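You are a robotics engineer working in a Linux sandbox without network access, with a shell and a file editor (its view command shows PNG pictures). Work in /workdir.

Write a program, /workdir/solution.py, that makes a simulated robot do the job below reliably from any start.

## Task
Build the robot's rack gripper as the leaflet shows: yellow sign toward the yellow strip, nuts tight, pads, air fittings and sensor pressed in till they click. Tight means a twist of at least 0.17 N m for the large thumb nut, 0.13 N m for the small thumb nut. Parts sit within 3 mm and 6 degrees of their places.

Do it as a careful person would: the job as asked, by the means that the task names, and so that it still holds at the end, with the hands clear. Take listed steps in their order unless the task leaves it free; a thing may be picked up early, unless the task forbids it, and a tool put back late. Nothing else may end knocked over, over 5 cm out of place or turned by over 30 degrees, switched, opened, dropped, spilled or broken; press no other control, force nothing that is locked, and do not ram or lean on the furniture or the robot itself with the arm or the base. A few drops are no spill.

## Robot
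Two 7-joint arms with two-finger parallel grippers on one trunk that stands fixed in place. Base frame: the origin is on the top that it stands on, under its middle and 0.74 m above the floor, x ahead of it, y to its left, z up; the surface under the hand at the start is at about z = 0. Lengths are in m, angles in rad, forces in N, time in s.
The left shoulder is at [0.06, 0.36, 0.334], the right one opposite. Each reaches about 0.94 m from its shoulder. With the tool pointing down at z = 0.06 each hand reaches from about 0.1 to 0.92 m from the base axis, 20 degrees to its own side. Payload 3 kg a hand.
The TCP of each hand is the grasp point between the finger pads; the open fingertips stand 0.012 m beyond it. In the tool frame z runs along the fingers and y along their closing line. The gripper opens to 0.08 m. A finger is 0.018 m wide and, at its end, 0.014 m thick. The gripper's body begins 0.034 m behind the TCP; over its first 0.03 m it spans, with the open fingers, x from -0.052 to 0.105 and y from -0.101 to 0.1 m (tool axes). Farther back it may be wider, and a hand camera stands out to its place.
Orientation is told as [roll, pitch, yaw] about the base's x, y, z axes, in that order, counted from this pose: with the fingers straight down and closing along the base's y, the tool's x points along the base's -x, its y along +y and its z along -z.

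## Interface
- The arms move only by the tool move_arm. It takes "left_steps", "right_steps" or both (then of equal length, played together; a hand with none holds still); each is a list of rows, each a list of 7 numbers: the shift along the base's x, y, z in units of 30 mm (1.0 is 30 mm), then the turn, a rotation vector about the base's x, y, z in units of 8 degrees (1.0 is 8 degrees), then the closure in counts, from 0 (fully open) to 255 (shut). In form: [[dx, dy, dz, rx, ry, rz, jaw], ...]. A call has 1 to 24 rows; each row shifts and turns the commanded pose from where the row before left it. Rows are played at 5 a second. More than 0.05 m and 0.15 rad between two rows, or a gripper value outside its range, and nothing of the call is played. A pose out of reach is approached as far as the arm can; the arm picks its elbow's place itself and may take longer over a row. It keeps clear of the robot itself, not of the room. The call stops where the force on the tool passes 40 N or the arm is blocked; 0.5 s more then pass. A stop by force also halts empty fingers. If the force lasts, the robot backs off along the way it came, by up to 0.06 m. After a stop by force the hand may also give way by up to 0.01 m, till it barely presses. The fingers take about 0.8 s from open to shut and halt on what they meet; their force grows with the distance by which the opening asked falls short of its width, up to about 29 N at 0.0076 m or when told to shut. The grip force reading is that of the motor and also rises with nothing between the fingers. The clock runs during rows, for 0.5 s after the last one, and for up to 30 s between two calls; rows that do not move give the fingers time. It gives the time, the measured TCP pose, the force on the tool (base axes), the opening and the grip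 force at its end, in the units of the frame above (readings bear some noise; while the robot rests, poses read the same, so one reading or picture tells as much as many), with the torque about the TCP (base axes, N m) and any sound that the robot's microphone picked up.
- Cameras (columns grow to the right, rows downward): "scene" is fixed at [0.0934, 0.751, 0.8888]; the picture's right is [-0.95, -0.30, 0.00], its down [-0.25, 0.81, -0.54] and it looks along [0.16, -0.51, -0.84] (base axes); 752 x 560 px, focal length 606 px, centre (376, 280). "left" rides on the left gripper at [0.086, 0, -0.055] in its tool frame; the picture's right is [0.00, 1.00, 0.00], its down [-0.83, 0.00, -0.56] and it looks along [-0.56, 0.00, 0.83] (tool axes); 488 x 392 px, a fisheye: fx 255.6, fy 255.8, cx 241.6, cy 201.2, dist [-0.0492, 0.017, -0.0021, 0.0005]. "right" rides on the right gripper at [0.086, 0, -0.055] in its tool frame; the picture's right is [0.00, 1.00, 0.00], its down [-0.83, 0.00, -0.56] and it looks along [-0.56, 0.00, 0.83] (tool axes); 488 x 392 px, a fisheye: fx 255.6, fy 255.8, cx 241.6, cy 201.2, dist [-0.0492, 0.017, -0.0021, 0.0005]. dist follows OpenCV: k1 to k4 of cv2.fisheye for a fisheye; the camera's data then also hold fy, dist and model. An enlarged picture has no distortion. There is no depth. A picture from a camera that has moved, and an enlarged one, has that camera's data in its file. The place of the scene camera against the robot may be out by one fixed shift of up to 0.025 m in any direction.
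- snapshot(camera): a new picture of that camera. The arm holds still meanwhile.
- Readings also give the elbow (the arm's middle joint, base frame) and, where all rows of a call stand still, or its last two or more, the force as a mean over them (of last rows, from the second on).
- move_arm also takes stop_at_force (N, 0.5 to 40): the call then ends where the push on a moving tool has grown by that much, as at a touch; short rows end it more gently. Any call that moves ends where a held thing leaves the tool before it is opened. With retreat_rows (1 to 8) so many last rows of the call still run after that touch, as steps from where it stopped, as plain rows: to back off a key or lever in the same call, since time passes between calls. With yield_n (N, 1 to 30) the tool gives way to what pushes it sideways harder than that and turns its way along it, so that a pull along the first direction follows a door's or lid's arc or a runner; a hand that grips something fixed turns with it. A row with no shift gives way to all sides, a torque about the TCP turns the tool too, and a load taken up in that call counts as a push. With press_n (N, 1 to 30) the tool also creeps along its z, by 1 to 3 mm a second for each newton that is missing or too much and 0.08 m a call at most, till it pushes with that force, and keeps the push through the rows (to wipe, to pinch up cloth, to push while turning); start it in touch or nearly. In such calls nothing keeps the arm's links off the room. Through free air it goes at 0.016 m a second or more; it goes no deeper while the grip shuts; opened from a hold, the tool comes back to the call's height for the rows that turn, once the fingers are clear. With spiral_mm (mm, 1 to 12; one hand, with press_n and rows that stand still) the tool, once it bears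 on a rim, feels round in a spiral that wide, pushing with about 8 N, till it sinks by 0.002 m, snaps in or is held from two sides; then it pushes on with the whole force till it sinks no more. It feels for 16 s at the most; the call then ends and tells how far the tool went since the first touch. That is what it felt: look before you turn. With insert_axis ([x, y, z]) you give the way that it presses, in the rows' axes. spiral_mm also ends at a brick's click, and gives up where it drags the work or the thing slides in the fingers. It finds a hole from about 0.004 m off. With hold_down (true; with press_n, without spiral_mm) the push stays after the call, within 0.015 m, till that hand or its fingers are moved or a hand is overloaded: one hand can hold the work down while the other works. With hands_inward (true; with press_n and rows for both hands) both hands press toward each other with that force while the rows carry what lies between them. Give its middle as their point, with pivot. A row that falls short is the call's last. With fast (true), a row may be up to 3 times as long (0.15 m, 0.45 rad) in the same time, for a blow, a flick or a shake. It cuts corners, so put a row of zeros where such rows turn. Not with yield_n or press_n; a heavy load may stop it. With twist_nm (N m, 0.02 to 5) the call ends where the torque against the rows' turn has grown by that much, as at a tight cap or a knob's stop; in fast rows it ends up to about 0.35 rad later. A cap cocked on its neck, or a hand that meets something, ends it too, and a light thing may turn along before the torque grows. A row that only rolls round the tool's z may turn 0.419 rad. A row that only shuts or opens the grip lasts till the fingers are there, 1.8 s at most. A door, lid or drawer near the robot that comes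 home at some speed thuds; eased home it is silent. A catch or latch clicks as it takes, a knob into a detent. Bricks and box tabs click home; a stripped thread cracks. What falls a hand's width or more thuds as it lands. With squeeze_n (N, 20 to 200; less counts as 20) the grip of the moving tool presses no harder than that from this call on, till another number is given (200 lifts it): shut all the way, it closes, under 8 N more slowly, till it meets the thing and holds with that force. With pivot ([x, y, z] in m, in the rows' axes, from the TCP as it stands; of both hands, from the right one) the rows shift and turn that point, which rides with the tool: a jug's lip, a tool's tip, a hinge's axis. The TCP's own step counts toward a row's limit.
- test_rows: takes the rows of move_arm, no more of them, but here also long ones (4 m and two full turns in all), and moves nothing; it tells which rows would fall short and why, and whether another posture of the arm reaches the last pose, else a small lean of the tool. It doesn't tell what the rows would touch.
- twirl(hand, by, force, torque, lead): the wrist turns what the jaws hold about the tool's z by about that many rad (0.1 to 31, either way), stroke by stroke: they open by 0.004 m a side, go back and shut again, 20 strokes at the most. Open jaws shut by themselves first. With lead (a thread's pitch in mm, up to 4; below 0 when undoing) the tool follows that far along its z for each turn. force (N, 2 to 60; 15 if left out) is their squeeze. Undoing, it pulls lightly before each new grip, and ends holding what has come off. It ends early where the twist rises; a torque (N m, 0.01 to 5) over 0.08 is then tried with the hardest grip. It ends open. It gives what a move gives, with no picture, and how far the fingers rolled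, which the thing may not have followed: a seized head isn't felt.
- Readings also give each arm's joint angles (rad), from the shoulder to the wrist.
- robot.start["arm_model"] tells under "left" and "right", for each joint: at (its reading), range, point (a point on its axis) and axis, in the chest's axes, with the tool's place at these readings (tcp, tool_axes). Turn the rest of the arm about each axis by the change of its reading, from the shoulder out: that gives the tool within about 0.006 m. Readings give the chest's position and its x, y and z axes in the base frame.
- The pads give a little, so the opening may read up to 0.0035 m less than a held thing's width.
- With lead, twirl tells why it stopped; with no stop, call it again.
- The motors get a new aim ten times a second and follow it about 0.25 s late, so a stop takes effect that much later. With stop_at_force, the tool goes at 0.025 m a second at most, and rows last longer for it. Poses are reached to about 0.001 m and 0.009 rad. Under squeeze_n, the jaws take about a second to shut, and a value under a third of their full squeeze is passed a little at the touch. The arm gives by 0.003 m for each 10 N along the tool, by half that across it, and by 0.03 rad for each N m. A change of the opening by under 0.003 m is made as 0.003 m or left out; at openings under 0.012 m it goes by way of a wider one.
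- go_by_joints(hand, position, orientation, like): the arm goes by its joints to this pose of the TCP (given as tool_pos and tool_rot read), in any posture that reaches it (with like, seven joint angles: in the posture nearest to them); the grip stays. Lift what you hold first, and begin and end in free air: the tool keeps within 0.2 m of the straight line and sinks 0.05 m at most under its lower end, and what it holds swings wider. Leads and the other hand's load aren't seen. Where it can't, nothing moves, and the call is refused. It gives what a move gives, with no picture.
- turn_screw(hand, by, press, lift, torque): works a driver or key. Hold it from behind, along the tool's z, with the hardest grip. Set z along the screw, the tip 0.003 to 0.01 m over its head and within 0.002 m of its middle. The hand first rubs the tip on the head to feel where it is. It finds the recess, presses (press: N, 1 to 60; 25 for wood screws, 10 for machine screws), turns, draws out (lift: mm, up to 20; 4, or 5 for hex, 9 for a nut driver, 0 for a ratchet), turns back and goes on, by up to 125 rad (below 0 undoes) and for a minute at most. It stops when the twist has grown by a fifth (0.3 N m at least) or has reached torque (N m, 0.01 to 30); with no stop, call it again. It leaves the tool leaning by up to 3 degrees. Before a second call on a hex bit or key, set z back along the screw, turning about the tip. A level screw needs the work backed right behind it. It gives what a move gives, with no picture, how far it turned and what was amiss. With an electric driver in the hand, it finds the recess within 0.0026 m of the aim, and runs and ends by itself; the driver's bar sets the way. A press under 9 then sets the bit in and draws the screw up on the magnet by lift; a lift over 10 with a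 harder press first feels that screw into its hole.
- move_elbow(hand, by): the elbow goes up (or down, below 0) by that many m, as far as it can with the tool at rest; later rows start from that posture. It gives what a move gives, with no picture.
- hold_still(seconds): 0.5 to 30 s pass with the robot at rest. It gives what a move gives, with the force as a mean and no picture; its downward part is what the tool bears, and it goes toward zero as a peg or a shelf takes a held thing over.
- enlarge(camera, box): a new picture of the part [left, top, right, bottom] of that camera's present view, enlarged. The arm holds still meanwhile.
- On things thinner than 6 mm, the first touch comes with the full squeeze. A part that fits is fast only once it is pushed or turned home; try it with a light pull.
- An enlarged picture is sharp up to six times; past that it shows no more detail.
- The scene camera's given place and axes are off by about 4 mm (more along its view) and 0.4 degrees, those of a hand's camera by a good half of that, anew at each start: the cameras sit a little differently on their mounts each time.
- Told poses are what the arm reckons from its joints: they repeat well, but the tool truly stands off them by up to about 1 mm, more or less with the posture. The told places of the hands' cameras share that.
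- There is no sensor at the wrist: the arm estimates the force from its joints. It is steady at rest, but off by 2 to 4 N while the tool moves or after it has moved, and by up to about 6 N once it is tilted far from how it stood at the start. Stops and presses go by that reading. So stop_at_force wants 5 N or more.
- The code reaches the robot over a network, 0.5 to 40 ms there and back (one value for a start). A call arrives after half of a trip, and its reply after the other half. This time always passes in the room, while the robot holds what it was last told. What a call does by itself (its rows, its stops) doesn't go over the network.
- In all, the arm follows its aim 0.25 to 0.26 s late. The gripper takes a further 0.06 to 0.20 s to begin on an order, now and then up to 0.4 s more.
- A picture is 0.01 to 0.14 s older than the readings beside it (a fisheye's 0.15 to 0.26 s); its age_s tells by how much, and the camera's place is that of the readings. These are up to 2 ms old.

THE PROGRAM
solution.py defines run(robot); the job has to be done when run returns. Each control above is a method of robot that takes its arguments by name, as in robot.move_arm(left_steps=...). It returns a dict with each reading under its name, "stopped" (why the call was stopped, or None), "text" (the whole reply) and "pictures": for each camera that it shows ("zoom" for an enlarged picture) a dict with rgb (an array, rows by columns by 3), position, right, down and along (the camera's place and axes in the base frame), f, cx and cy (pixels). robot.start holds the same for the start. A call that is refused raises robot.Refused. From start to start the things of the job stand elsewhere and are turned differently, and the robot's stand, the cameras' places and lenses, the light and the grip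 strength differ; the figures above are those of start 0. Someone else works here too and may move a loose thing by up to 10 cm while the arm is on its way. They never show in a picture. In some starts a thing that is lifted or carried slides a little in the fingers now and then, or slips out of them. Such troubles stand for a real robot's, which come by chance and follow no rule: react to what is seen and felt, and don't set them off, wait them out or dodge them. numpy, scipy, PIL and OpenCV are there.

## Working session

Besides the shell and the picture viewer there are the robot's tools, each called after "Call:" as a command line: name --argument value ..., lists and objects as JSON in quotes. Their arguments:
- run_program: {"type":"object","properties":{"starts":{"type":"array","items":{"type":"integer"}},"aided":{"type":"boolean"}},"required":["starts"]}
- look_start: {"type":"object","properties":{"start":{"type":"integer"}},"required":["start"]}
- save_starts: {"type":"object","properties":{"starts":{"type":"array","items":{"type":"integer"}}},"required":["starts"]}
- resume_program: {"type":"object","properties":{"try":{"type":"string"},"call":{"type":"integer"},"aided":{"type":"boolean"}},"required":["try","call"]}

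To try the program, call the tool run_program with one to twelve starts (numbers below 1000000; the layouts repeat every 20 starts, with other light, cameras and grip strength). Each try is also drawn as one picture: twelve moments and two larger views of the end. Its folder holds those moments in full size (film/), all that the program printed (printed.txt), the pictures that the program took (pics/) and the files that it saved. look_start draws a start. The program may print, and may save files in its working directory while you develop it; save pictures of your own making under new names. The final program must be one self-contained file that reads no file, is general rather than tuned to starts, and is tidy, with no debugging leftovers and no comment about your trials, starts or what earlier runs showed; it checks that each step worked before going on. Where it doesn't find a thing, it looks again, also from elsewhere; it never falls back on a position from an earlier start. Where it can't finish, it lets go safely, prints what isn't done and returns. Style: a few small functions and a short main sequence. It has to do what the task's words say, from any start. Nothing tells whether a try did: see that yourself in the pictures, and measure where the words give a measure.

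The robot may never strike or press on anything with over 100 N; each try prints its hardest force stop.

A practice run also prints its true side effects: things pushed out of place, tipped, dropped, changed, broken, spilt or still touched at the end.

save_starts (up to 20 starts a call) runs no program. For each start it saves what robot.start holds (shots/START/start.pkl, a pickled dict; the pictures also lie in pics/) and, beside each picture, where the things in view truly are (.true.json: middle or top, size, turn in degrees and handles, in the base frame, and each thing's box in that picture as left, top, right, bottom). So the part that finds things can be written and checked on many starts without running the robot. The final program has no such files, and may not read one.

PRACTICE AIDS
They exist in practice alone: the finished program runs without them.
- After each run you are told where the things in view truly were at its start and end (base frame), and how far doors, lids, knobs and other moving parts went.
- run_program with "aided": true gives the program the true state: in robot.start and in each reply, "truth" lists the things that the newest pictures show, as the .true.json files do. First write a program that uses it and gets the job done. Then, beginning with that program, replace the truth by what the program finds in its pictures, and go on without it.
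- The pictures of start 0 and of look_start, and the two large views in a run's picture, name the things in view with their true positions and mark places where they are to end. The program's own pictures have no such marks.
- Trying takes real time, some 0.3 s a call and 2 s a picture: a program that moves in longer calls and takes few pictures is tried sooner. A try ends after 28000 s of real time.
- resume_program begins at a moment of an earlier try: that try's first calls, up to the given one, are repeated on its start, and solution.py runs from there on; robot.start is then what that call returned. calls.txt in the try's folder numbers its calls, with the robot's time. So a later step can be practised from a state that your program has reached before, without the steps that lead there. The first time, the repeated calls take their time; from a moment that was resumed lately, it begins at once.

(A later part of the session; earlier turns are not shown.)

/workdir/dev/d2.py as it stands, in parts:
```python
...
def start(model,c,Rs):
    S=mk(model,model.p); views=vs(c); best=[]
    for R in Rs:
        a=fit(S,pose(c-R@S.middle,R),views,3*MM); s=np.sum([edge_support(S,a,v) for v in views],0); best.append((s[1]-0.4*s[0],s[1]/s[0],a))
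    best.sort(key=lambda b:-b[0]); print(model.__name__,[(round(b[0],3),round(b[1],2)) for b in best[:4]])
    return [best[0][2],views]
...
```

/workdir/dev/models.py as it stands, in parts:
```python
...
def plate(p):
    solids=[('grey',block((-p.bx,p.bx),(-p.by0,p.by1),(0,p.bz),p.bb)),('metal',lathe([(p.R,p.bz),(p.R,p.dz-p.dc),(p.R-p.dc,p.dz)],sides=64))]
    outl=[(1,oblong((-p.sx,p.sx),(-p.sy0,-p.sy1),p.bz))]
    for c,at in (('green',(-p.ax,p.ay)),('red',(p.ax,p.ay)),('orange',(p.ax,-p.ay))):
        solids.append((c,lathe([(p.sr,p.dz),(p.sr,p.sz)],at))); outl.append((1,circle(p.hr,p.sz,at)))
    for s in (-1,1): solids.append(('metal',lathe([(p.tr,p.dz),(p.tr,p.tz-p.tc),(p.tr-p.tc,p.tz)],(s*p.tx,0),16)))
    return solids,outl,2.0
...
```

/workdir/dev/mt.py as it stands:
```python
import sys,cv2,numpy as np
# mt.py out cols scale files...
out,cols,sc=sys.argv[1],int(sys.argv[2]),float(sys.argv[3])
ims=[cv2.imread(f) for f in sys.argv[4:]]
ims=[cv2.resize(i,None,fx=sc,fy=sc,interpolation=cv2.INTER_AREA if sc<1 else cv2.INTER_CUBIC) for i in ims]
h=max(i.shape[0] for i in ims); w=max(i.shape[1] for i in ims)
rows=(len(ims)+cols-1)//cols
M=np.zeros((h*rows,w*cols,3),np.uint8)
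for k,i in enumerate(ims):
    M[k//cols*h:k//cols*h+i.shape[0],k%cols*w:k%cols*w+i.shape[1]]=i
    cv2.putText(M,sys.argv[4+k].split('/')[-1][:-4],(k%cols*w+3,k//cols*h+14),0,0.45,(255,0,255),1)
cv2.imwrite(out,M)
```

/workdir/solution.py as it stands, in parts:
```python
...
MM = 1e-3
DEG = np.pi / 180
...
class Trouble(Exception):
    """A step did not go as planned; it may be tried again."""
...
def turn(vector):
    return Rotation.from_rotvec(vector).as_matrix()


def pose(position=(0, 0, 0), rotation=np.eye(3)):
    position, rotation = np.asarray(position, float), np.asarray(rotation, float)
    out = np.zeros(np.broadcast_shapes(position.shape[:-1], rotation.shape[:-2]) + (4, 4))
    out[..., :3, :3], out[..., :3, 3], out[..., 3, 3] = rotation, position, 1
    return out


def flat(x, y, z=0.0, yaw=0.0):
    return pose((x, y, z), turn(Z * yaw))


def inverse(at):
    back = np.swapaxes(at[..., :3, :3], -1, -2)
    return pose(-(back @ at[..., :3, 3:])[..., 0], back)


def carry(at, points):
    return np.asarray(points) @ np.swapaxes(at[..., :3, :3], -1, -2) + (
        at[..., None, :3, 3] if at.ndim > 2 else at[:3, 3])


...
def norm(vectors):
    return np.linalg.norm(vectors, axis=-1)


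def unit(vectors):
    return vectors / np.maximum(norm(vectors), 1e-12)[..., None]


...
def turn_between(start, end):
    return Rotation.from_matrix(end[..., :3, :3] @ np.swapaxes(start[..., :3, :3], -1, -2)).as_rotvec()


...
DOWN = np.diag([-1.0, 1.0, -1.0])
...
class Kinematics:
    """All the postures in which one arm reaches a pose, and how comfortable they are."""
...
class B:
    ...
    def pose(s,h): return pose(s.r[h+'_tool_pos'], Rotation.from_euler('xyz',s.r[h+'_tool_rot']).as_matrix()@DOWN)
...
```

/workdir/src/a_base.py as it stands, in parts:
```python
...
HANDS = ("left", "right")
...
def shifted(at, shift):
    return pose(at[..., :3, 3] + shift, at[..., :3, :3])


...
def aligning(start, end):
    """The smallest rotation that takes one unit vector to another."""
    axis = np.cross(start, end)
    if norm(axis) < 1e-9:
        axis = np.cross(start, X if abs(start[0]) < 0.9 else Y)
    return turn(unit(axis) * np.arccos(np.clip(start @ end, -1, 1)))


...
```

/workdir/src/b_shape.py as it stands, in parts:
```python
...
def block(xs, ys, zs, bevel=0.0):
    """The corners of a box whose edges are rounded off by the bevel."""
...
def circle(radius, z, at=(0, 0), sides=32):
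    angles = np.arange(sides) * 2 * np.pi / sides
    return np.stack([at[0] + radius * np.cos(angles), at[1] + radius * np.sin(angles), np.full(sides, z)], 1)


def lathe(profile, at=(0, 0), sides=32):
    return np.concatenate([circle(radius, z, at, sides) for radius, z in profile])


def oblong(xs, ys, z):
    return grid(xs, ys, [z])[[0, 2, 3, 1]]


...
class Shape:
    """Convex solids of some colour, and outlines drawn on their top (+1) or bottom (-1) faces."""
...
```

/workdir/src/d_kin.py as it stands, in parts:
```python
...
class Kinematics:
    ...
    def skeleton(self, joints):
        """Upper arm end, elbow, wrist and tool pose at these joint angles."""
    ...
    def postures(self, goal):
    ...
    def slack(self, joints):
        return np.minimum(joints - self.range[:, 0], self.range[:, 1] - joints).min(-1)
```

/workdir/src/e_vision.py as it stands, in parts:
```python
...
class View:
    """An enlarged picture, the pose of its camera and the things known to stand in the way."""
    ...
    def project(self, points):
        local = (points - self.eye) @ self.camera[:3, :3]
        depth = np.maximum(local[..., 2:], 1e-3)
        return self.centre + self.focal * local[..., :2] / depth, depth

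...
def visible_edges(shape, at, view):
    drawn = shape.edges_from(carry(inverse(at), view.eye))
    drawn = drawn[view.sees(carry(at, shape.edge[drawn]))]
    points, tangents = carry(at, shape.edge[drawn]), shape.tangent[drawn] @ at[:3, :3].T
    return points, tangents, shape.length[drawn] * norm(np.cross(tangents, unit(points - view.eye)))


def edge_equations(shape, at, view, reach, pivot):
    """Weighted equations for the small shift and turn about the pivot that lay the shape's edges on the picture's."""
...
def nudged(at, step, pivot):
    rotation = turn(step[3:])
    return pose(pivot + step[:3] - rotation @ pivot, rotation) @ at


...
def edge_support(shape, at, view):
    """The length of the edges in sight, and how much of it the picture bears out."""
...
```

View /workdir/dev/a.png

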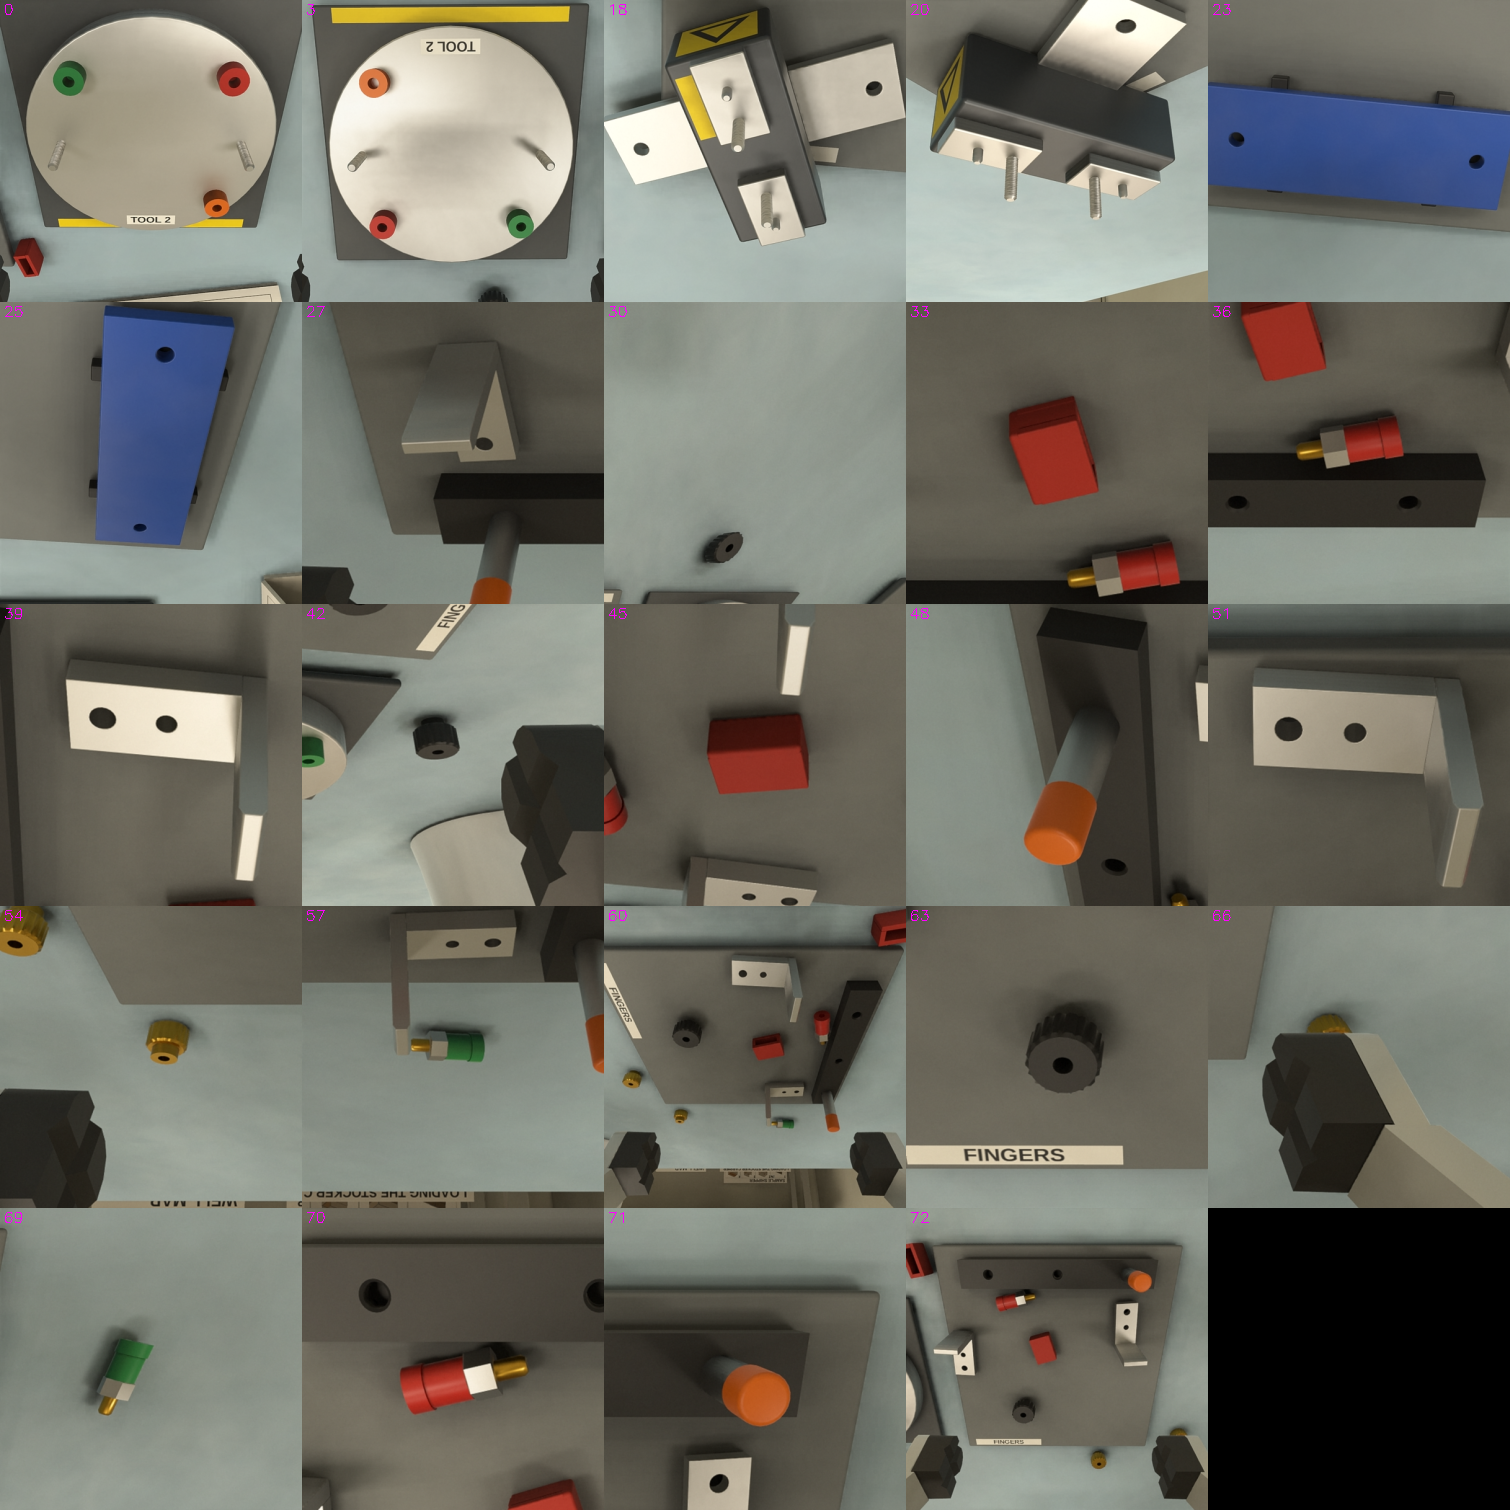

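```bash
cd /workdir && cat > src/c_parts.py <<'E'


# ---------------------------------------------------------------- the things of the job

SOCKETS = {"green": (-46, 47), "red": (46, 47), "orange": (46, -47)}
SIDES = (-1, 1)


def stud(radius, low, high, at):
    return "metal", lathe([(radius, low), (radius, high - 0.9), (radius - 0.9, high)], at, 16)


def nut_shape(colour, boss, head, height, bore):
    crown = lathe([(head - 1, 5), (head, 6), (head, height - 1), (head - 1, height)])
    return Shape([(colour, lathe([(boss, 0), (boss, 5)])), (colour, crown)],
                 [(1, circle(bore, height)), (-1, circle(bore, 0))])


def fitting_shape(colour):
    return Shape([("brass", lathe([(2.2, 0), (3, 1.5), (3, 9)], sides=24)), ("metal", lathe([(6.5, 9), (6.5, 17)])),
                  (colour, lathe([(6.2, 17), (6.2, 29)])), (colour, lathe([(6.9, 29), (6.9, 35)]))])


PLATE = Shape(
    [("grey", block((-88, 88), (-94, 88), (0, 8.1), 1.5)), ("metal", lathe([(80, 8.1), (80, 23.3), (79, 24.3)], sides=64))]
    + [(colour, lathe([(8.5, 24.3), (8.5, 34.3)], at)) for colour, at in SOCKETS.items()]
    + [stud(3, 24.3, 51, (58 * side, 0)) for side in SIDES],
    [(1, oblong((-75.3, 75.3), (-92.3, -83.2), 8.1))] + [(1, circle(3.3, 34.3, at)) for at in SOCKETS.values()], 2)
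ADAPTER = Shape([("blue", block((-72.9, 72.9), (-24.9, 24.9), (0, 7.8)))],
                [(1, circle(3.7, 7.8, (58 * side, 0))) for side in SIDES], 1.5)
BODY = Shape(
    [("grey", block((-22, 22), (-50, 50), (0, 34), 2)), ("metal", block((-69.8, 69.8), (-19.7, 19.7), (0, 5.8)))]
    + [("metal", block((-10.7, 10.7), sorted((11.3 * side, 48.6 * side)), (34, 39.7))) for side in SIDES]
    + [stud(2.5, 39.7, 59, (0, 20 * side)) for side in SIDES] + [stud(2, 39.7, 46, (0, 35 * side)) for side in SIDES],
    [(1, circle(3.8, 5.8, (58 * side, 0))) for side in SIDES] + [(1, oblong((12.5, 19.5), (-43, -13), 34))], 1.5)
FINGER = Shape(
    [("metal", block((-10, 10), (-23, 23), (0, 8))),
     ("metal", np.vstack([block((-10, 10), (17, 23), (0, 43.5)), oblong((-9.7, 9.7), (18.1, 21.9), 47)]))],
    [(side, circle(radius, 4 + 4 * side, (0, y))) for radius, y in ((3.1, -15), (2.5, 0)) for side in SIDES])
LARGE_NUT = nut_shape("black", 7.2, 12.2, 18, 3.25)
SMALL_NUT = nut_shape("brass", 6.5, 9.6, 16, 2.7)
PAD = Shape([("red", block((-13.3, 13.3), (-6.25, 6.25), (0, 19.9)))], [(-1, oblong((-10.4, 10.4), (-3.3, 3.3), 0))])
RED_FITTING, GREEN_FITTING = fitting_shape("red"), fitting_shape("green")
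SENSOR = Shape([("metal", lathe([(2.2, 0), (3, 1.5), (3, 9)], sides=24)), ("metal", lathe([(6, 9), (6, 39)])),
                ("orange", lathe([(6.4, 39), (6.4, 53.5), (4.9, 55)]))])
PARTS_BOARD = Shape(
    [("grey", block((-110, 110), (-115, 115), (0, 11), 2)), ("black", block((-85, 85), (80, 104), (11, 24)))],
    [(1, oblong((-100, -20), (-112, -102.6), 11))] + [(1, circle(3.2, 24, (x, 92))) for x in (-60, 0)], 3)
JAW = Shape([("black", block((-9.5, 9.5), (-0.5, 15), (-6, 12.5))), ("white", block((-11, 11), (6, 22), (-15, -4))),
             ("white", block((-11, 11), (10, 28), (-36, -14)))], spacing=2)
E
cat > src/f_arm.py <<'E'


# ---------------------------------------------------------------- one arm and its camera

CAMERA = pose((0.0855, 0, -0.0545), turn(Y * -34.2 * DEG) @ turn(Z * 90 * DEG))
FRAME = np.array([488, 392])
OPEN = 80 * MM


def lean(yaw, tilt=0.0):
    """The tool's rotation with its camera at the heading yaw + 180 degrees; a tilt above 0 lifts the camera."""
    return turn(Z * yaw) @ turn(Y * tilt) @ DOWN


def between(start, end, step=45 * MM, angle=0.14, spin=None):
    """Poses along the straight way between two, without the first."""
    shift, spin = end[:3, 3] - start[:3, 3], turn_between(start, end) if spin is None else spin
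    count = int(max(1, np.ceil(norm(shift) / step), np.ceil(norm(spin) / angle)))
    shares = np.arange(1, count + 1)[:, None] / count
    return list(pose(start[:3, 3] + shares * shift, turn(shares * spin) @ start[:3, :3]))


class Arm:
    def __init__(self, robot, hand, readings):
        self.robot, self.hand, self.readings = robot, hand, readings
        self.kinematics = Kinematics(readings["arm_model"][hand], np.array(readings["chest position"]))
        self.lens = robot.start["pictures"][hand]
        self.jaw, self.correction, self.held = 0, np.eye(4), None

    def read(self, name):
        return self.readings[f"{self.hand}_{name}"]

    @property
    def tool(self):
        return pose(self.read("tool_pos"), Rotation.from_euler("xyz", self.read("tool_rot")).as_matrix() @ DOWN)

    @property
    def gap(self):
        return self.read("finger_gap")

    @property
    def joints(self):
        return np.array(self.read("joint angles"))

    def call(self, control, **arguments):
        try:
            reply = getattr(self.robot, control)(**arguments)
        except self.robot.Refused as refusal:
            raise Trouble(f"{control} was refused: {refusal}") from None
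        self.readings.update(reply)
        return reply

    def rows(self, path):
        path = np.array([self.tool] + list(path))
        steps = np.hstack([np.diff(path[:, :3, 3], axis=0) / (30 * MM), turn_between(path[:-1], path[1:]) / (8 * DEG)])
        return [[*map(float, step), self.jaw] for step in steps]

    def play(self, rows, **options):
        for first in range(0, len(rows), 24):
            reply = self.call("move_arm", **{f"{self.hand}_steps": rows[first:first + 24]}, **options)
            if reply["stopped"]:
                break
        return reply

    def move(self, *goals, step=45 * MM, **options):
        ends = (self.tool, *goals)
        return self.play(self.rows([at for leg in zip(ends, goals) for at in between(*leg, step)]), **options)

    def stay(self, count=1, **options):
        return self.play([[0, 0, 0, 0, 0, 0, self.jaw]] * count, **options)

    def settle(self, goal, point=(0, 0, 0), tolerance=0.3 * MM, tries=8):
        """Corrects the pose till a point that rides with the tool is at its goal."""
        for _ in range(tries):
            if norm(carry(self.tool, point) - carry(goal, point)) < tolerance and norm(turn_between(self.tool, goal)) < 0.012:
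                break
            self.move(goal)

    def grip(self, gap, **options):
        self.jaw = int(np.clip(round(255 * (1 - gap / OPEN)), 0, 255))
        return self.stay(**options)

    def jump(self, goal, joints):
        angles = Rotation.from_matrix(goal[:3, :3] @ DOWN).as_euler("xyz")
        return self.call("go_by_joints", hand=self.hand, position=goal[:3, 3].tolist(), orientation=angles.tolist(),
                         like=joints.tolist())

    def jaws(self):
        return [self.tool @ flat(0, side * self.gap / 2, 0, (1 - side) * 90 * DEG) for side in SIDES]

    def picture(self, point, span):
        """An enlarged view, about span wide, of the place round a point."""
        local = carry(inverse(self.tool @ CAMERA), point)
        angle = np.arccos(unit(local)[2])
        bent = angle * np.polyval([*self.lens["dist"][::-1], 1], angle ** 2)
        half = np.clip(self.lens["f"] * np.arctan(span / 2 / norm(local)), 41, 195)
        middle = np.array([self.lens["cx"], self.lens["cy"]]) + self.lens["f"] * bent * unit(local[:2])
        middle = np.clip(middle, half + 0.5, FRAME - half - 0.5)
        time.sleep(0.3)
        box = np.concatenate([middle - half, middle + half]).tolist()
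        picture = self.robot.enlarge(camera=self.hand, box=box)["pictures"]["zoom"]
        axes = Rotation.from_matrix(np.array([picture[axis] for axis in ("right", "down", "along")]).T).as_matrix()
        camera = self.tool @ self.correction @ inverse(self.tool) @ pose(picture["position"], axes)
        return View(picture, camera, [(JAW, at, MM) for at in self.jaws()])

    def calibrate(self, views, tools, plate):
        """Finds how the camera truly sits on the hand, from views of the plate; gives the plate's pose."""
        pivot = carry(plate, PLATE.middle)
        information = np.diag(np.array([0.05, 0.05, MM, 0.003, 0.003, 0.3] + [3 * MM] * 3 + [0.006] * 3) ** -2.0)
        pull = np.zeros(12)
        pull[2] = -plate[2, 3] * information[2, 2]
        for view, tool in zip(views, tools):
            seen = fit(PLATE, plate, [view], 5 * MM, (5 * MM,) * 3 + (0.02,) * 3)
            rows = edge_equations(PLATE, seen, view, 0.5 * MM, pivot)[0]
            spread = np.linalg.inv(rows.T @ rows + np.eye(6)) + np.diag([0.2 * MM] * 3 + [0.001] * 3) ** 2
            axes = tool[:3, :3]
            mount = np.block([[axes, np.cross(pivot - tool[:3, 3], axes.T).T * -1], [np.zeros((3, 3)), axes]])
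            link = np.hstack([np.eye(6), -mount])
            information += link.T @ np.linalg.solve(spread, link)
            offset = np.concatenate([carry(seen, PLATE.middle) - pivot, turn_between(plate, seen)])
            pull += link.T @ np.linalg.solve(spread, offset)
        step = np.linalg.solve(information, pull)
        self.correction = pose(step[6:9], turn(step[9:])) @ self.correction
        return nudged(plate, step[:6], pivot)
E
cat > dev/build.sh <<'E'
#!/bin/sh
# build.sh [extra files...] : src/*.py (or $SRC) + extras -> solution.py
cd /workdir
cat ${SRC:-src/*.py} "$@" > solution.py && python3 -m py_compile solution.py && wc -l solution.py
E
chmod +x dev/build.sh
python3 - <<'E'
import pickle,numpy as np
d=pickle.load(open('/workdir/shots/0/start.pkl','rb'))
print([k for k in d]); print({k:v for k,v in d['pictures']['left'].items() if k!='rgb'})
import glob
exec(''.join(open(f).read() for f in sorted(glob.glob('/workdir/src/*.py'))))
print(CAMERA.round(3))
E
```

```text
['stopped', 'text', 'time_s', 'left_tool_pos', 'left_tool_rot', 'left_force', 'left_wrist_torque', 'left_finger_gap', 'left_grip_force', 'left_joint angles', 'left_elbow', 'right_tool_pos', 'right_tool_rot', 'right_force', 'right_wrist_torque', 'right_finger_gap', 'right_grip_force', 'right_joint angles', 'right_elbow', 'chest position', 'chest axes', 'pictures', 'arm_model']
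{'position': array([0.5296, 0.2333, 0.3758]), 'right': array([-1.2e-03,  1.0e+00, -2.0e-04]), 'down': array([0.8272, 0.0011, 0.5619]), 'along': array([ 5.619e-01,  4.000e-04, -8.272e-01]), 'f': 255.6, 'cx': 241.6, 'cy': 201.2, 'fy': 255.8, 'dist': array([-0.0492,  0.017 , -0.0021,  0.0005]), 'model': 'fisheye', 'age_s': 0.187}
[[ 0.    -0.827 -0.562  0.086]
 [ 1.     0.     0.     0.   ]
 [ 0.    -0.562  0.827 -0.054]
 [ 0.     0.     0.     1.   ]]
```

```bash
cd /workdir && python3 - <<'E'
import pickle
d=pickle.load(open('/workdir/shots/0/start.pkl','rb'))
l={k:(v.tolist() if hasattr(v,'tolist') else v) for k,v in d['pictures']['left'].items() if k in('f','cx','cy','dist')}
open('dev/const.py','w').write('\nARM_MODEL=%r\nLENS=%r\n'%(d['arm_model'],l))
E
cat > dev/lab.py <<'E'

import pickle
np.set_printoptions(precision=2,suppress=True,linewidth=170)
def show(at): return f"{at[:3,3]*1000} rpy {Rotation.from_matrix(at[:3,:3]).as_euler('xyz',degrees=True)}"
class Lab:
    def __init__(s,robot,corr=None):
        s.robot=robot; robot.start.setdefault('arm_model',ARM_MODEL); robot.start['pictures']={h:LENS for h in HANDS}
        s.readings=dict(robot.start); s.L,s.R=[Arm(robot,h,s.readings) for h in HANDS]; s.n=0; s.log=[]
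        for a in (s.L,s.R):
            a.jaw=int(round(255*(1-min(a.gap/OPEN,1)))) if a.read('grip_force')<5 else 255
            if corr: a.correction=pose(np.array(corr[a.hand][:3])*MM,turn(np.array(corr[a.hand][3:])*DEG))
    def truth(s,name): return [t for t in s.robot.start['truth'] if t['name']==name]
    def say(s,tag,a,r=None):
        r=r or s.readings
        extra=[l for l in r['text'].split('\n') if not l.startswith(('left_','right_','time_s','chest','left joints','right joints'))]
        print(f"[{tag}] t={s.readings['time_s']} {a.hand} {a.tool[:3,3]*1000} F={a.read('force')} T={a.read('wrist_torque')} gap={a.gap*1000:.1f} gf={a.read('grip_force')} stop={r['stopped']}",extra,{k:v for k,v in r.items() if not k.startswith(('left','right','chest','time_s','text','stopped','pictures','truth','arm_model'))})
    def go(s,a,G,high=0.22):
        A=a.tool
        path=[A,shifted(A,Z*max(0,high-A[2,3])),shifted(G,Z*max(0,high-G[2,3])),G] if high else [A,G]
        rows=a.rows([p for l in zip(path,path[1:]) for p in between(*l)])
        big=[]
        for p,q in zip(path,path[1:]): big.append([*map(float,(q-p)[:3,3]/.03),*map(float,turn_between(p,q)/(8*DEG)),a.jaw])
        t=s.robot.test_rows(**{a.hand+'_steps':big})['text']
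        if 'every row' in t: r=a.play(rows)
        else:
            print('  (jump)',t[:150]); a.move(path[1]); s.jump(a,path[2] if high else G); r=a.move(G)
        if r['stopped']: s.say('go',a,r)
    def jump(s,a,G):
        K=a.kinematics; q=K.postures(G); u,e,w,T=K.skeleton(q)
        i=np.argmax(np.minimum(K.slack(q),0.3)+e[:,2]-0.05*abs(q[:,2])-0.05*abs(q[:,4])); a.jump(G,q[i])
    def park(s,a): s.go(a,pose((0.25,0.68 if a is s.L else -0.68,0.40),lean(60*DEG if a is s.L else -60*DEG)),0.3)
    def viewpose(s,P,yaw,tilt,dist): R=lean(yaw*DEG,tilt*DEG); return pose(np.array(P)-R@(CAMERA[:3,3]+dist*CAMERA[:3,2]),R)
    def pic(s,a,P,span,items=()):
        v=a.picture(np.array(P),span); s.log.append((v.__dict__|dict(screens=[]),a.tool,a.gap)); return v
    def draw(s,v,items,tag=''):
        im=np.clip(v.image[:,:,::-1]*1.2,0,255).astype(np.uint8).copy()
        for shape,at in items:
            for p in v.project(visible_edges(shape,at,v)[0])[0]: cv2.circle(im,tuple(np.round(p*16).astype(int)),8,(255,0,255),-1,cv2.LINE_AA,4)
        cv2.imwrite(f'd{s.n:03d}_{tag}.png',im); s.n+=1
    def calibrate(s,a,plate,views):
        vs,ts=[],[]
        for yaw,tilt in views:
            s.go(a,s.viewpose(carry(plate,PLATE.middle),yaw,tilt,0.25),0); vs.append(s.pic(a,carry(plate,PLATE.middle),0.25)); ts.append(a.tool)
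        plate=a.calibrate(vs,ts,plate); C=a.correction
        print(a.hand,'C',(C[:3,3]*1000).tolist(),(Rotation.from_matrix(C[:3,:3]).as_rotvec()/DEG).tolist(),'plate',show(plate))
        for v,t in zip(vs,ts):
            v.camera=t@C@inverse(t)@v.camera; print('   resid',show(inverse(plate)@fit(PLATE,plate,[v],1.5*MM)))
        return plate
    def locate(s,a,shape,at,views,span=0.08,doubt=None,tag='',reach=3*MM,dist=0.15):
        vs=[]
        for yaw,tilt in views:
            s.go(a,s.viewpose(carry(at,shape.middle),yaw,tilt,dist),0); vs.append(s.pic(a,carry(at,shape.middle),span))
        ats=at if isinstance(at,list) else [at]
        at=fit(shape,at,vs,reach,doubt)
        print(tag,'at',show(at),[np.round(edge_support(shape,at,v),3).tolist() for v in vs])
        for v in vs: s.draw(v,[(shape,at)],tag)
        return at
    def inhand(s,a,shape,rel,span=0.07,tag='held'):
        at=a.tool@rel; v=s.pic(a,carry(at,shape.middle),span); new=fit(shape,at,[v],2*MM,[1.0*MM]*3+[0.1]*3)
        print(tag,'moved in hand (tool axes)',a.tool[:3,:3].T@(carry(new,shape.middle)-carry(at,shape.middle))*1000,a.tool[:3,:3].T@turn_between(at,new)/DEG,np.round(edge_support(shape,new,v),3))
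        s.draw(v,[(shape,new)],tag); return inverse(a.tool)@new
    def save(s): pickle.dump(s.log,open('log.pkl','wb'))
E
cat > dev/x1.py <<'E'

def run(robot):
    b=Lab(robot); L,R=b.L,b.R
    t=b.truth('tool plate')[0]; plate=flat(*t['centre'][:2],0,t['yaw']*DEG)@flat(0,0.003)
    b.park(R); b.go(L,b.viewpose(plate[:3,3],0,34,0.3))
    pl=b.calibrate(L,plate,[(0,34),(40,0),(-45,0),(-120,10)])
    b.park(L); b.go(R,b.viewpose(plate[:3,3],0,34,0.3))
    plate=b.calibrate(R,plate,[(0,34),(-10,0),(70,0),(160,10)])
    t=b.truth('rack sensor')[0]; at=flat(*t['centre'][:2],0.015)
    b.go(R,b.viewpose(at[:3,3],0,0,0.22))
    at=b.locate(R,SENSOR,at,[(60,0),(-20,0)],doubt=[.005]*3+[.02]*3,tag='sensor')
    G=pose(carry(at,(0,0,0.050)),lean(0))
    b.go(R,shifted(G,Z*0.05),0); R.grip(0.03); R.move(shifted(G,Z*0.01)); R.move(G); R.settle(G); b.say('at',R)
    r=R.grip(0); b.say('grip',R,r); print(r['text']); rel=inverse(R.tool)@at
    r=R.move(shifted(G,Z*0.015),step=4*MM); b.say('lift',R,r)
    r=R.move(shifted(G,Z*0.08)); b.say('lift',R,r)
    rel=b.inhand(R,SENSOR,rel,0.09)
    goal=plate@flat(0.046,-0.047,0.0343)
    G=pose((0,0,0),lean(40*DEG)); G=pose((0,0,0),aligning((G@rel)[:3,2],Z))@G; G=shifted(G,goal[:3,3]-(G@rel)[:3,3])
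    b.go(R,shifted(G,Z*0.01),0.16); R.settle(shifted(G,Z*0.003),rel[:3,3]); b.say('over',R)
    rel=b.inhand(R,SENSOR,rel,0.09); print('tip in plate',show(inverse(plate)@R.tool@rel))
    r=R.stay(3); b.say('rest',R,r)
    for k in range(9):
        r=R.play([[0,0,-2/30,0,0,0,R.jaw]]+[[0,0,0,0,0,0,R.jaw]]*2); b.say('down',R,r); print('   tip',carry(inverse(plate)@R.tool,rel[:3,3])*1000,r.get('right_mean force'))
        if r['stopped'] or abs(R.read('force')[2])>28: break
    rel=b.inhand(R,SENSOR,rel,0.09); print('tip in plate',show(inverse(plate)@R.tool@rel))
    r=R.grip(0.03); b.say('open',R,r); R.move(shifted(R.tool,Z*0.08))
    at=b.locate(R,SENSOR,plate@flat(0.046,-0.047,0.0253),[(60,0)],doubt=[.001,.001,.005]+[.02]*3,tag='sensor',dist=0.2); print(show(inverse(plate)@at))
    b.save()
E
dev/build.sh dev/const.py dev/lab.py dev/x1.py
```

```text
649 solution.py
```

Call:
run_program --starts '[0]' --aided true

```text
start 0: the program ran to its end; ended at 82 s after 81 calls; force stops 0; side effects: none; picture: runs/007_start0/film.png
truly, at the start (base frame, m): tool plate middle [0.38, 0.195, 0.026], turned -83.0 degrees; adapter plate middle [0.4, 0.431, 0.022], turned -107.0 degrees; gripper body middle [0.299, 0.533, 0.041], turned -117.0 degrees; gripper finger middle [0.386, 0.027, 0.035], turned 116.0 degrees; gripper finger middle [0.406, -0.03, 0.035], turned -159.0 degrees; large thumb nut middle [0.223, -0.042, 0.009], turned 169.0 degrees; small thumb nut middle [0.29, -0.175, 0.008], turned 178.0 degrees; finger pad middle [0.389, -0.106, 0.018], turned -30.0 degrees; large thumb nut middle [0.216, 0.004, 0.009], turned 10.0 degrees; small thumb nut middle [0.22, -0.176, 0.008], turned -134.0 degrees; finger pad middle [0.435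, -0.144, 0.018], turned 179.0 degrees; green air fitting middle [0.421, -0.226, 0.007], turned 132.0 degrees; red air fitting middle [0.334, -0.112, 0.018], turned 168.0 degrees; rack sensor middle [0.444, -0.1, 0.043], turned -90.0 degrees; gripper leaflet middle [0.643, 0.116, 0.133], turned -91.0 degrees; finger parts board middle [0.352, -0.04, 0.012], turned -90.0 degrees
truly, at the end (base frame, m): tool plate middle [0.38, 0.195, 0.026], turned -83.0 degrees; adapter plate middle [0.4, 0.431, 0.022], turned -107.0 degrees; gripper body middle [0.299, 0.533, 0.041], turned -117.0 degrees; gripper finger middle [0.386, 0.027, 0.035], turned 116.0 degrees; gripper finger middle [0.406, -0.03, 0.035], turned -159.0 degrees; large thumb nut middle [0.223, -0.042, 0.009], turned 169.0 degrees; small thumb nut middle [0.29, -0.175, 0.008], turned 178.0 degrees; finger pad middle [0.389, -0.106, 0.018], turned -30.0 degrees; large thumb nut middle [0.216, 0.004, 0.009], turned 10.0 degrees; small thumb nut middle [0.22, -0.176, 0.008], turned -134.0 degrees; finger pad middle [0.435, -0.144, 0.018], turned 179.0 degrees; green air fitting middle [0.421, -0.226, 0.007], turned 132.0 degrees; red air fitting middle [0.334, -0.114, 0.018], turned -108.0 degrees; rack sensor middle [0.342, 0.144, 0.054], turned -50.0 degrees; finger parts board middle [0.352, -0.04, 0.012], turned -90.0 degrees; gripper leaflet middle [0.643, 0.116, 0.133], turned -91.0 degrees
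] T=[-0.03, 0.21, -0.06] gap=12.1 gf=28.7 stop=None [] {}
[lift] t=60.5 right [444.1 -99.7 145.6] F=[1.1, -0.5, 0.8] T=[0.15, 0.16, -0.09] gap=12.1 gf=29.1 stop=None [] {}
held moved in hand (tool axes) [ 0.39 -0.01 -0.38] [-0.8  -0.63 -0.2 ] [0.07 0.07]
[over] t=65.6 right [342.5 145.2  86.5] F=[-1.3, 0.0, 1.3] T=[-0.11, -0.11, 0.1] gap=12.1 gf=29.3 stop=None [] {}
held moved in hand (tool axes) [ 0.62 -0.44 -0.07] [0.14 0.06 0.2 ] [0.07 0.07]
tip in plate [ 46.53 -47.23  37.4 ] rpy [ -0.35   0.13 123.35]
[rest] t=67.1 right [342.5 145.   86.4] F=[-1.3, -0.2, 1.4] T=[-0.08, -0.1, 0.1] gap=12.1 gf=29.0 stop=None [] {}
[down] t=68.2 right [342.3 144.9  84.7] F=[-0.8, -0.5, 1.4] T=[-0.03, -0.06, 0.19] gap=12.1 gf=29.0 stop=None [] {}
   tip [ 46.8  -47.46  35.6 ] [-0.78, -0.45, 1.32]
[down] t=69.3 right [342.6 145.   82.8] F=[-1.3, -0.1, 0.9] T=[-0.1, -0.08, 0.17] gap=12.1 gf=28.5 stop=None [] {}
   tip [ 46.74 -47.15  33.7 ] [-1.27, -0.18, 0.98]
[down] t=70.5 right [342.4 144.9  80.8] F=[-1.5, 0.4, 0.0] T=[-0.04, -0.13, 0.16] gap=12.1 gf=29.3 stop=None [] {}
   tip [ 46.82 -47.36  31.7 ] [-1.53, 0.37, 0.04]
[down] t=71.6 right [342.5 145.1  78.9] F=[-0.5, 0.3, 0.7] T=[0.0, -0.03, 0.02] gap=12.1 gf=28.6 stop=None [] {}
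   tip [ 46.63 -47.23  29.8 ] [-0.5, 0.28, 0.65]
[down] t=72.7 right [342.6 145.   76.8] F=[-0.7, 0.2, 1.1] T=[0.04, -0.09, 0.05] gap=12.1 gf=29.2 stop=None [] {}
   tip [ 46.74 -47.14  27.7 ] [-0.81, 0.18, 1.13]
[down] t=73.8 right [342.7 145.2  76.7] F=[-1.4, -0.8, 5.4] T=[-0.01, -0.06, 0.04] gap=12.1 gf=28.8 stop=None [] {}
   tip [ 46.55 -47.02  27.6 ] [-1.48, -0.92, 5.51]
[down] t=75.0 right [342.7 145.6  76.6] F=[-2.5, -2.9, 10.4] T=[-0.08, -0.01, 0.06] gap=12.1 gf=29.4 stop=None [] {}
   tip [ 46.25 -47.03  27.51] [-2.49, -2.94, 10.34]
[down] t=76.1 right [342.8 146.1  76.2] F=[-2.5, -3.3, 14.5] T=[-0.14, -0.02, 0.05] gap=12.1 gf=29.0 stop=None [] {}
   tip [ 45.71 -46.79  27.1 ] [-2.54, -3.33, 14.48]
[down] t=77.2 right [342.8 146.   76.2] F=[-2.0, -2.3, 16.4] T=[-0.11, -0.03, 0.05] gap=12.1 gf=29.2 stop=None [] {}
   tip [ 45.75 -46.72  27.1 ] [-2.07, -2.28, 16.31]
held moved in hand (tool axes) [ 0.33  0.09 -0.25] [0.26 0.82 0.03] [0.07 0.06]
tip in plate [ 46.17 -47.31  27.35] rpy [ -0.66   0.83 123.25]
[open] t=79.2 right [342.8 145.9  76.4] F=[0.4, 0.6, 1.1] T=[-0.01, 0.03, 0.02] gap=30.1 gf=0.0 stop=None [] {}
sensor at [341.35 143.45  27.3 ] rpy [  0.05   0.15 -83.46] [[0.108, 0.099]]
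[ 46.37 -47.36  28.17] rpy [0.11 0.14 0.02]
```

```bash
cd /workdir; head -c 5000 runs/007_start0/printed.txt; ls runs/007_start0; cat runs/007_start0/calls.txt | cut -c1-150 | tail -45; python3 dev/mt.py dev/a.png 3 1 runs/007_start0/d0*.png
```

```text
left C [0.6690439940516887, 0.44197354635190916, 2.0795419616919553] [-0.06817699048388186, 0.14428892115012326, -0.07744749387418998] plate [383.44 194.6   -0.08] rpy [ -0.06   0.01 -83.3 ]
   resid [0.11 0.03 0.12] rpy [ 0.08 -0.02 -0.  ]
   resid [-0.06  0.07 -0.06] rpy [-0.05  0.   -0.09]
   resid [-0.14 -0.05 -0.19] rpy [-0.03 -0.01  0.05]
   resid [ 0.1  -0.05  0.15] rpy [0.02 0.02 0.04]
  (jump) left hand would fall short: row 2, 3 (row 2: joint 2, 7 at its end (1 is at the shoulder); short by 0.179 m and 1.134 rad; another posture of the arm 
right C [0.09492476929698837, 0.3547170357058909, -0.8920752897901767] [0.1582906805794556, -0.11225461306424646, 0.019275810070867445] plate [383.1  194.9   -0.91] rpy [ -0.06   0.01 -83.48]
   resid [-0.01  0.04 -0.05] rpy [0.07 0.01 0.03]
   resid [-0.09 -0.14  0.06] rpy [-0.05  0.03  0.04]
   resid [ 0.05  0.17 -0.13] rpy [-0.02 -0.01 -0.05]
   resid [ 0.06 -0.08  0.15] rpy [-0.   -0.01 -0.01]
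sensor at [ 444.   -100.23   14.96] rpy [-0.45  0.22 -0.06] [[0.109, 0.081], [0.107, 0.072]]
[at] t=57.1 right [ 444.8 -100.    65.4] F=[-0.6, 0.1, 1.1] T=[-0.11, -0.03, 0.04] gap=30.6 gf=0.1 stop=None [] {}
[grip] t=58.3 right [ 444.8 -100.    65.4] F=[-0.6, 0.0, 1.2] T=[-0.11, -0.02, 0.05] gap=12.1 gf=28.7 stop=None [] {}
time_s: 58.3
left_tool_pos: [0.2501, 0.6799, 0.4001]
left_tool_rot: [-0.002, 0.002, 1.051]
left_force: [-1.9, 1.6, -2.4]
left_mean force: [-1.89, 1.62, -2.43]
left_wrist_torque: [-0.11, -0.24, -0.1]
left_finger_gap: 0.0801
left_grip_force: 0.0
left_joint angles: [-0.942, -0.59, -0.077, 2.461, -0.044, 1.272, 0.058]
left_elbow: [-0.0079, 0.2771, 0.642]
right_tool_pos: [0.4448, -0.1, 0.0654]
right_tool_rot: [0.0, -0.002, -0.002]
right_force: [-0.6, 0.0, 1.2]
right_mean force: [-0.6, 0.05, 1.18]
right_wrist_torque: [-0.11, -0.02, 0.05]
right_finger_gap: 0.0121
right_grip_force: 28.7
right_joint angles: [0.258, 0.328, 0.29, 2.498, -0.281, 0.34, 0.799]
right_elbow: [0.2249, -0.2922, 0.6081]
right joints allow a turn about the tool's z of: [2.269, -5.061]
chest position: [0.0001, 0.0001, 0.3339]
chest axes: [[1.0, 0.0, 0.0], [0.0, 1.0, 0.0], [0.0, 0.0, 1.0]]
[lift] t=59.6 right [ 443.6 -100.4   79.2] F=[1.2, -0.4, 0.9] T=[-0.03, 0.21, -0.06] gap=12.1 gf=28.7 stop=None [] {}
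[lift] t=60.5 right [444.1 -99.7 145.6] F=[1.1, -0.5, 0.8] T=[0.15, 0.16, -0.09] gap=12.1 gf=29.1 stop=None [] {}
held moved in hand (tool axes) [ 0.39 -0.01 -0.38] [-0.8  -0.63 -0.2 ] [0.07 0.07]
[over] t=65.6 right [342.5 145.2  86.5] F=[-1.3, 0.0, 1.3] T=[-0.11, -0.11, 0.1] gap=12.1 gf=29.3 stop=None [] {}
held moved in hand (tool axes) [ 0.62 -0.44 -0.07] [0.14 0.06 0.2 ] [0.07 0.07]
tip in plate [ 46.53 -47.23  37.4 ] rpy [ -0.35   0.13 123.35]
[rest] t=67.1 right [342.5 145.   86.4] F=[-1.3, -0.2, 1.4] T=[-0.08, -0.1, 0.1] gap=12.1 gf=29.0 stop=None [] {}
[down] t=68.2 right [342.3 144.9  84.7] F=[-0.8, -0.5, 1.4] T=[-0.03, -0.06, 0.19] gap=12.1 gf=29.0 stop=None [] {}
   tip [ 46.8  -47.46  35.6 ] [-0.78, -0.45, 1.32]
[down] t=69.3 right [342.6 145.   82.8] F=[-1.3, -0.1, 0.9] T=[-0.1, -0.08, 0.17] gap=12.1 gf=28.5 stop=None [] {}
   tip [ 46.74 -47.15  33.7 ] [-1.27, -0.18, 0.98]
[down] t=70.5 right [342.4 144.9  80.8] F=[-1.5, 0.4, 0.0] T=[-0.04, -0.13, 0.16] gap=12.1 gf=29.3 stop=None [] {}
   tip [ 46.82 -47.36  31.7 ] [-1.53, 0.37, 0.04]
[down] t=71.6 right [342.5 145.1  78.9] F=[-0.5, 0.3, 0.7] T=[0.0, -0.03, 0.02] gap=12.1 gf=28.6 stop=None [] {}
   tip [ 46.63 -47.23  29.8 ] [-0.5, 0.28, 0.65]
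[down] t=72.7 right [342.6 145.   76.8] F=[-0.7, 0.2, 1.1] T=[0.04, -0.09, 0.05] gap=12.1 gf=29.2 stop=None [] {}
   tip [ 46.74 -47.14  27.7 ] [-0.81, 0.18, 1.13]
[down] t=73.8 right [342.7 145.2  76.7] F=[-1.4, -0.8, 5.4] T=[-0.01, -0.06, 0.04] gap=12.1 gf=28.8 stop=None [] {}
   tip [ 46.55 -47.02  27.6 ] [-1.48, -0.92, 5.51]
[down] t=75.0 right [342.7 145.6  76.6] F=[-2.5, -2.9, 10.4] T=[-0.08, -0.01, 0.06] gap=12.1 gf=29.4 stop=None [] {}
   tip [ 46.25 -47.03  27.51] [-2.49, -2.94, 10.34]
[down] t=76.1 right [342.8 146.1  76.2] F=[-2.5, -3.3, 14.5] T=[-0.14, -0.02, 0.05] gap=12.1 gf=29.0 stop=None [] {}
   tip [ 45.71 -46.79  27.1 ] [-2.54, -3.33, 14.48]
[down] t=77.2 right [342.8 146.   76.2] F=[-2.0, -2.3, 16.4] T=[-0.11, -0.03, 0.05] gap=12.1 gf=29.2 stop=None [] {}
   tip [ 45.75 -46.72  27.1 ] [-2.07, -2.28, 16.31]
held moved in hand (tool axes) [ 0.33  0.09 -0.25] [0.26 0.82 0.03] [0.07 0.06]
tip in plate [ 46.17 -47.31  27.35] rpy [ -0.66   0.83 123.25]
[open] t=79.2 right [342.8 145.9  76.4] F=[0.4, 0.6, 1.1] T=[-0.01, 0.03, 0.02] gap=30.1 gf=0.0 stop=None [] {}
sensor at [341.35 143.45  27.3 ] rpy [  0.05   0.15 -83.46] [[0.108, 0.099]]
[ 46.37 -47.36  28.17] rpy [0.11 0.14 0.02]
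calls.txt
d000_sensor.png
d001_sensor.png
d002_held.png
d003_held.png
d004_held.png
d005_sensor.png
film
film.png
log.pkl
pics
printed.txt
solution.py
37 41.7 s test_rows
38 43.9 s move_arm
39 44.2 s enlarge
40 44.2 s test_rows
41 47.0 s move_arm
42 47.3 s enlarge
43 47.4 s test_rows
44 48.5 s move_arm
45 49.9 s move_arm
46 50.6 s move_arm
47 51.3 s move_arm
48 52.0 s move_arm
49 52.8 s move_arm
50 53.5 s move_arm
51 54.2 s move_arm
52 55.0 s move_arm
53 55.7 s move_arm
54 56.4 s move_arm
55 57.1 s move_arm
56 58.3 s move_arm
57 59.6 s move_arm
58 60.5 s move_arm
59 60.8 s enlarge
60 60.9 s test_rows
61 63.4 s move_arm
62 64.1 s move_arm
63 64.9 s move_arm
64 65.6 s move_arm
65 65.9 s enlarge
66 67.1 s move_arm
67 68.2 s move_arm
68 69.3 s move_arm
69 70.5 s move_arm
70 71.6 s move_arm
71 72.7 s move_arm
72 73.8 s move_arm
73 75.0 s move_arm
74 76.1 s move_arm
75 77.2 s move_arm
76 77.5 s enlarge
77 79.2 s move_arm
78 80.1 s move_arm
79 80.2 s test_rows
80 81.3 s move_arm
81 81.6 s enlarge
```

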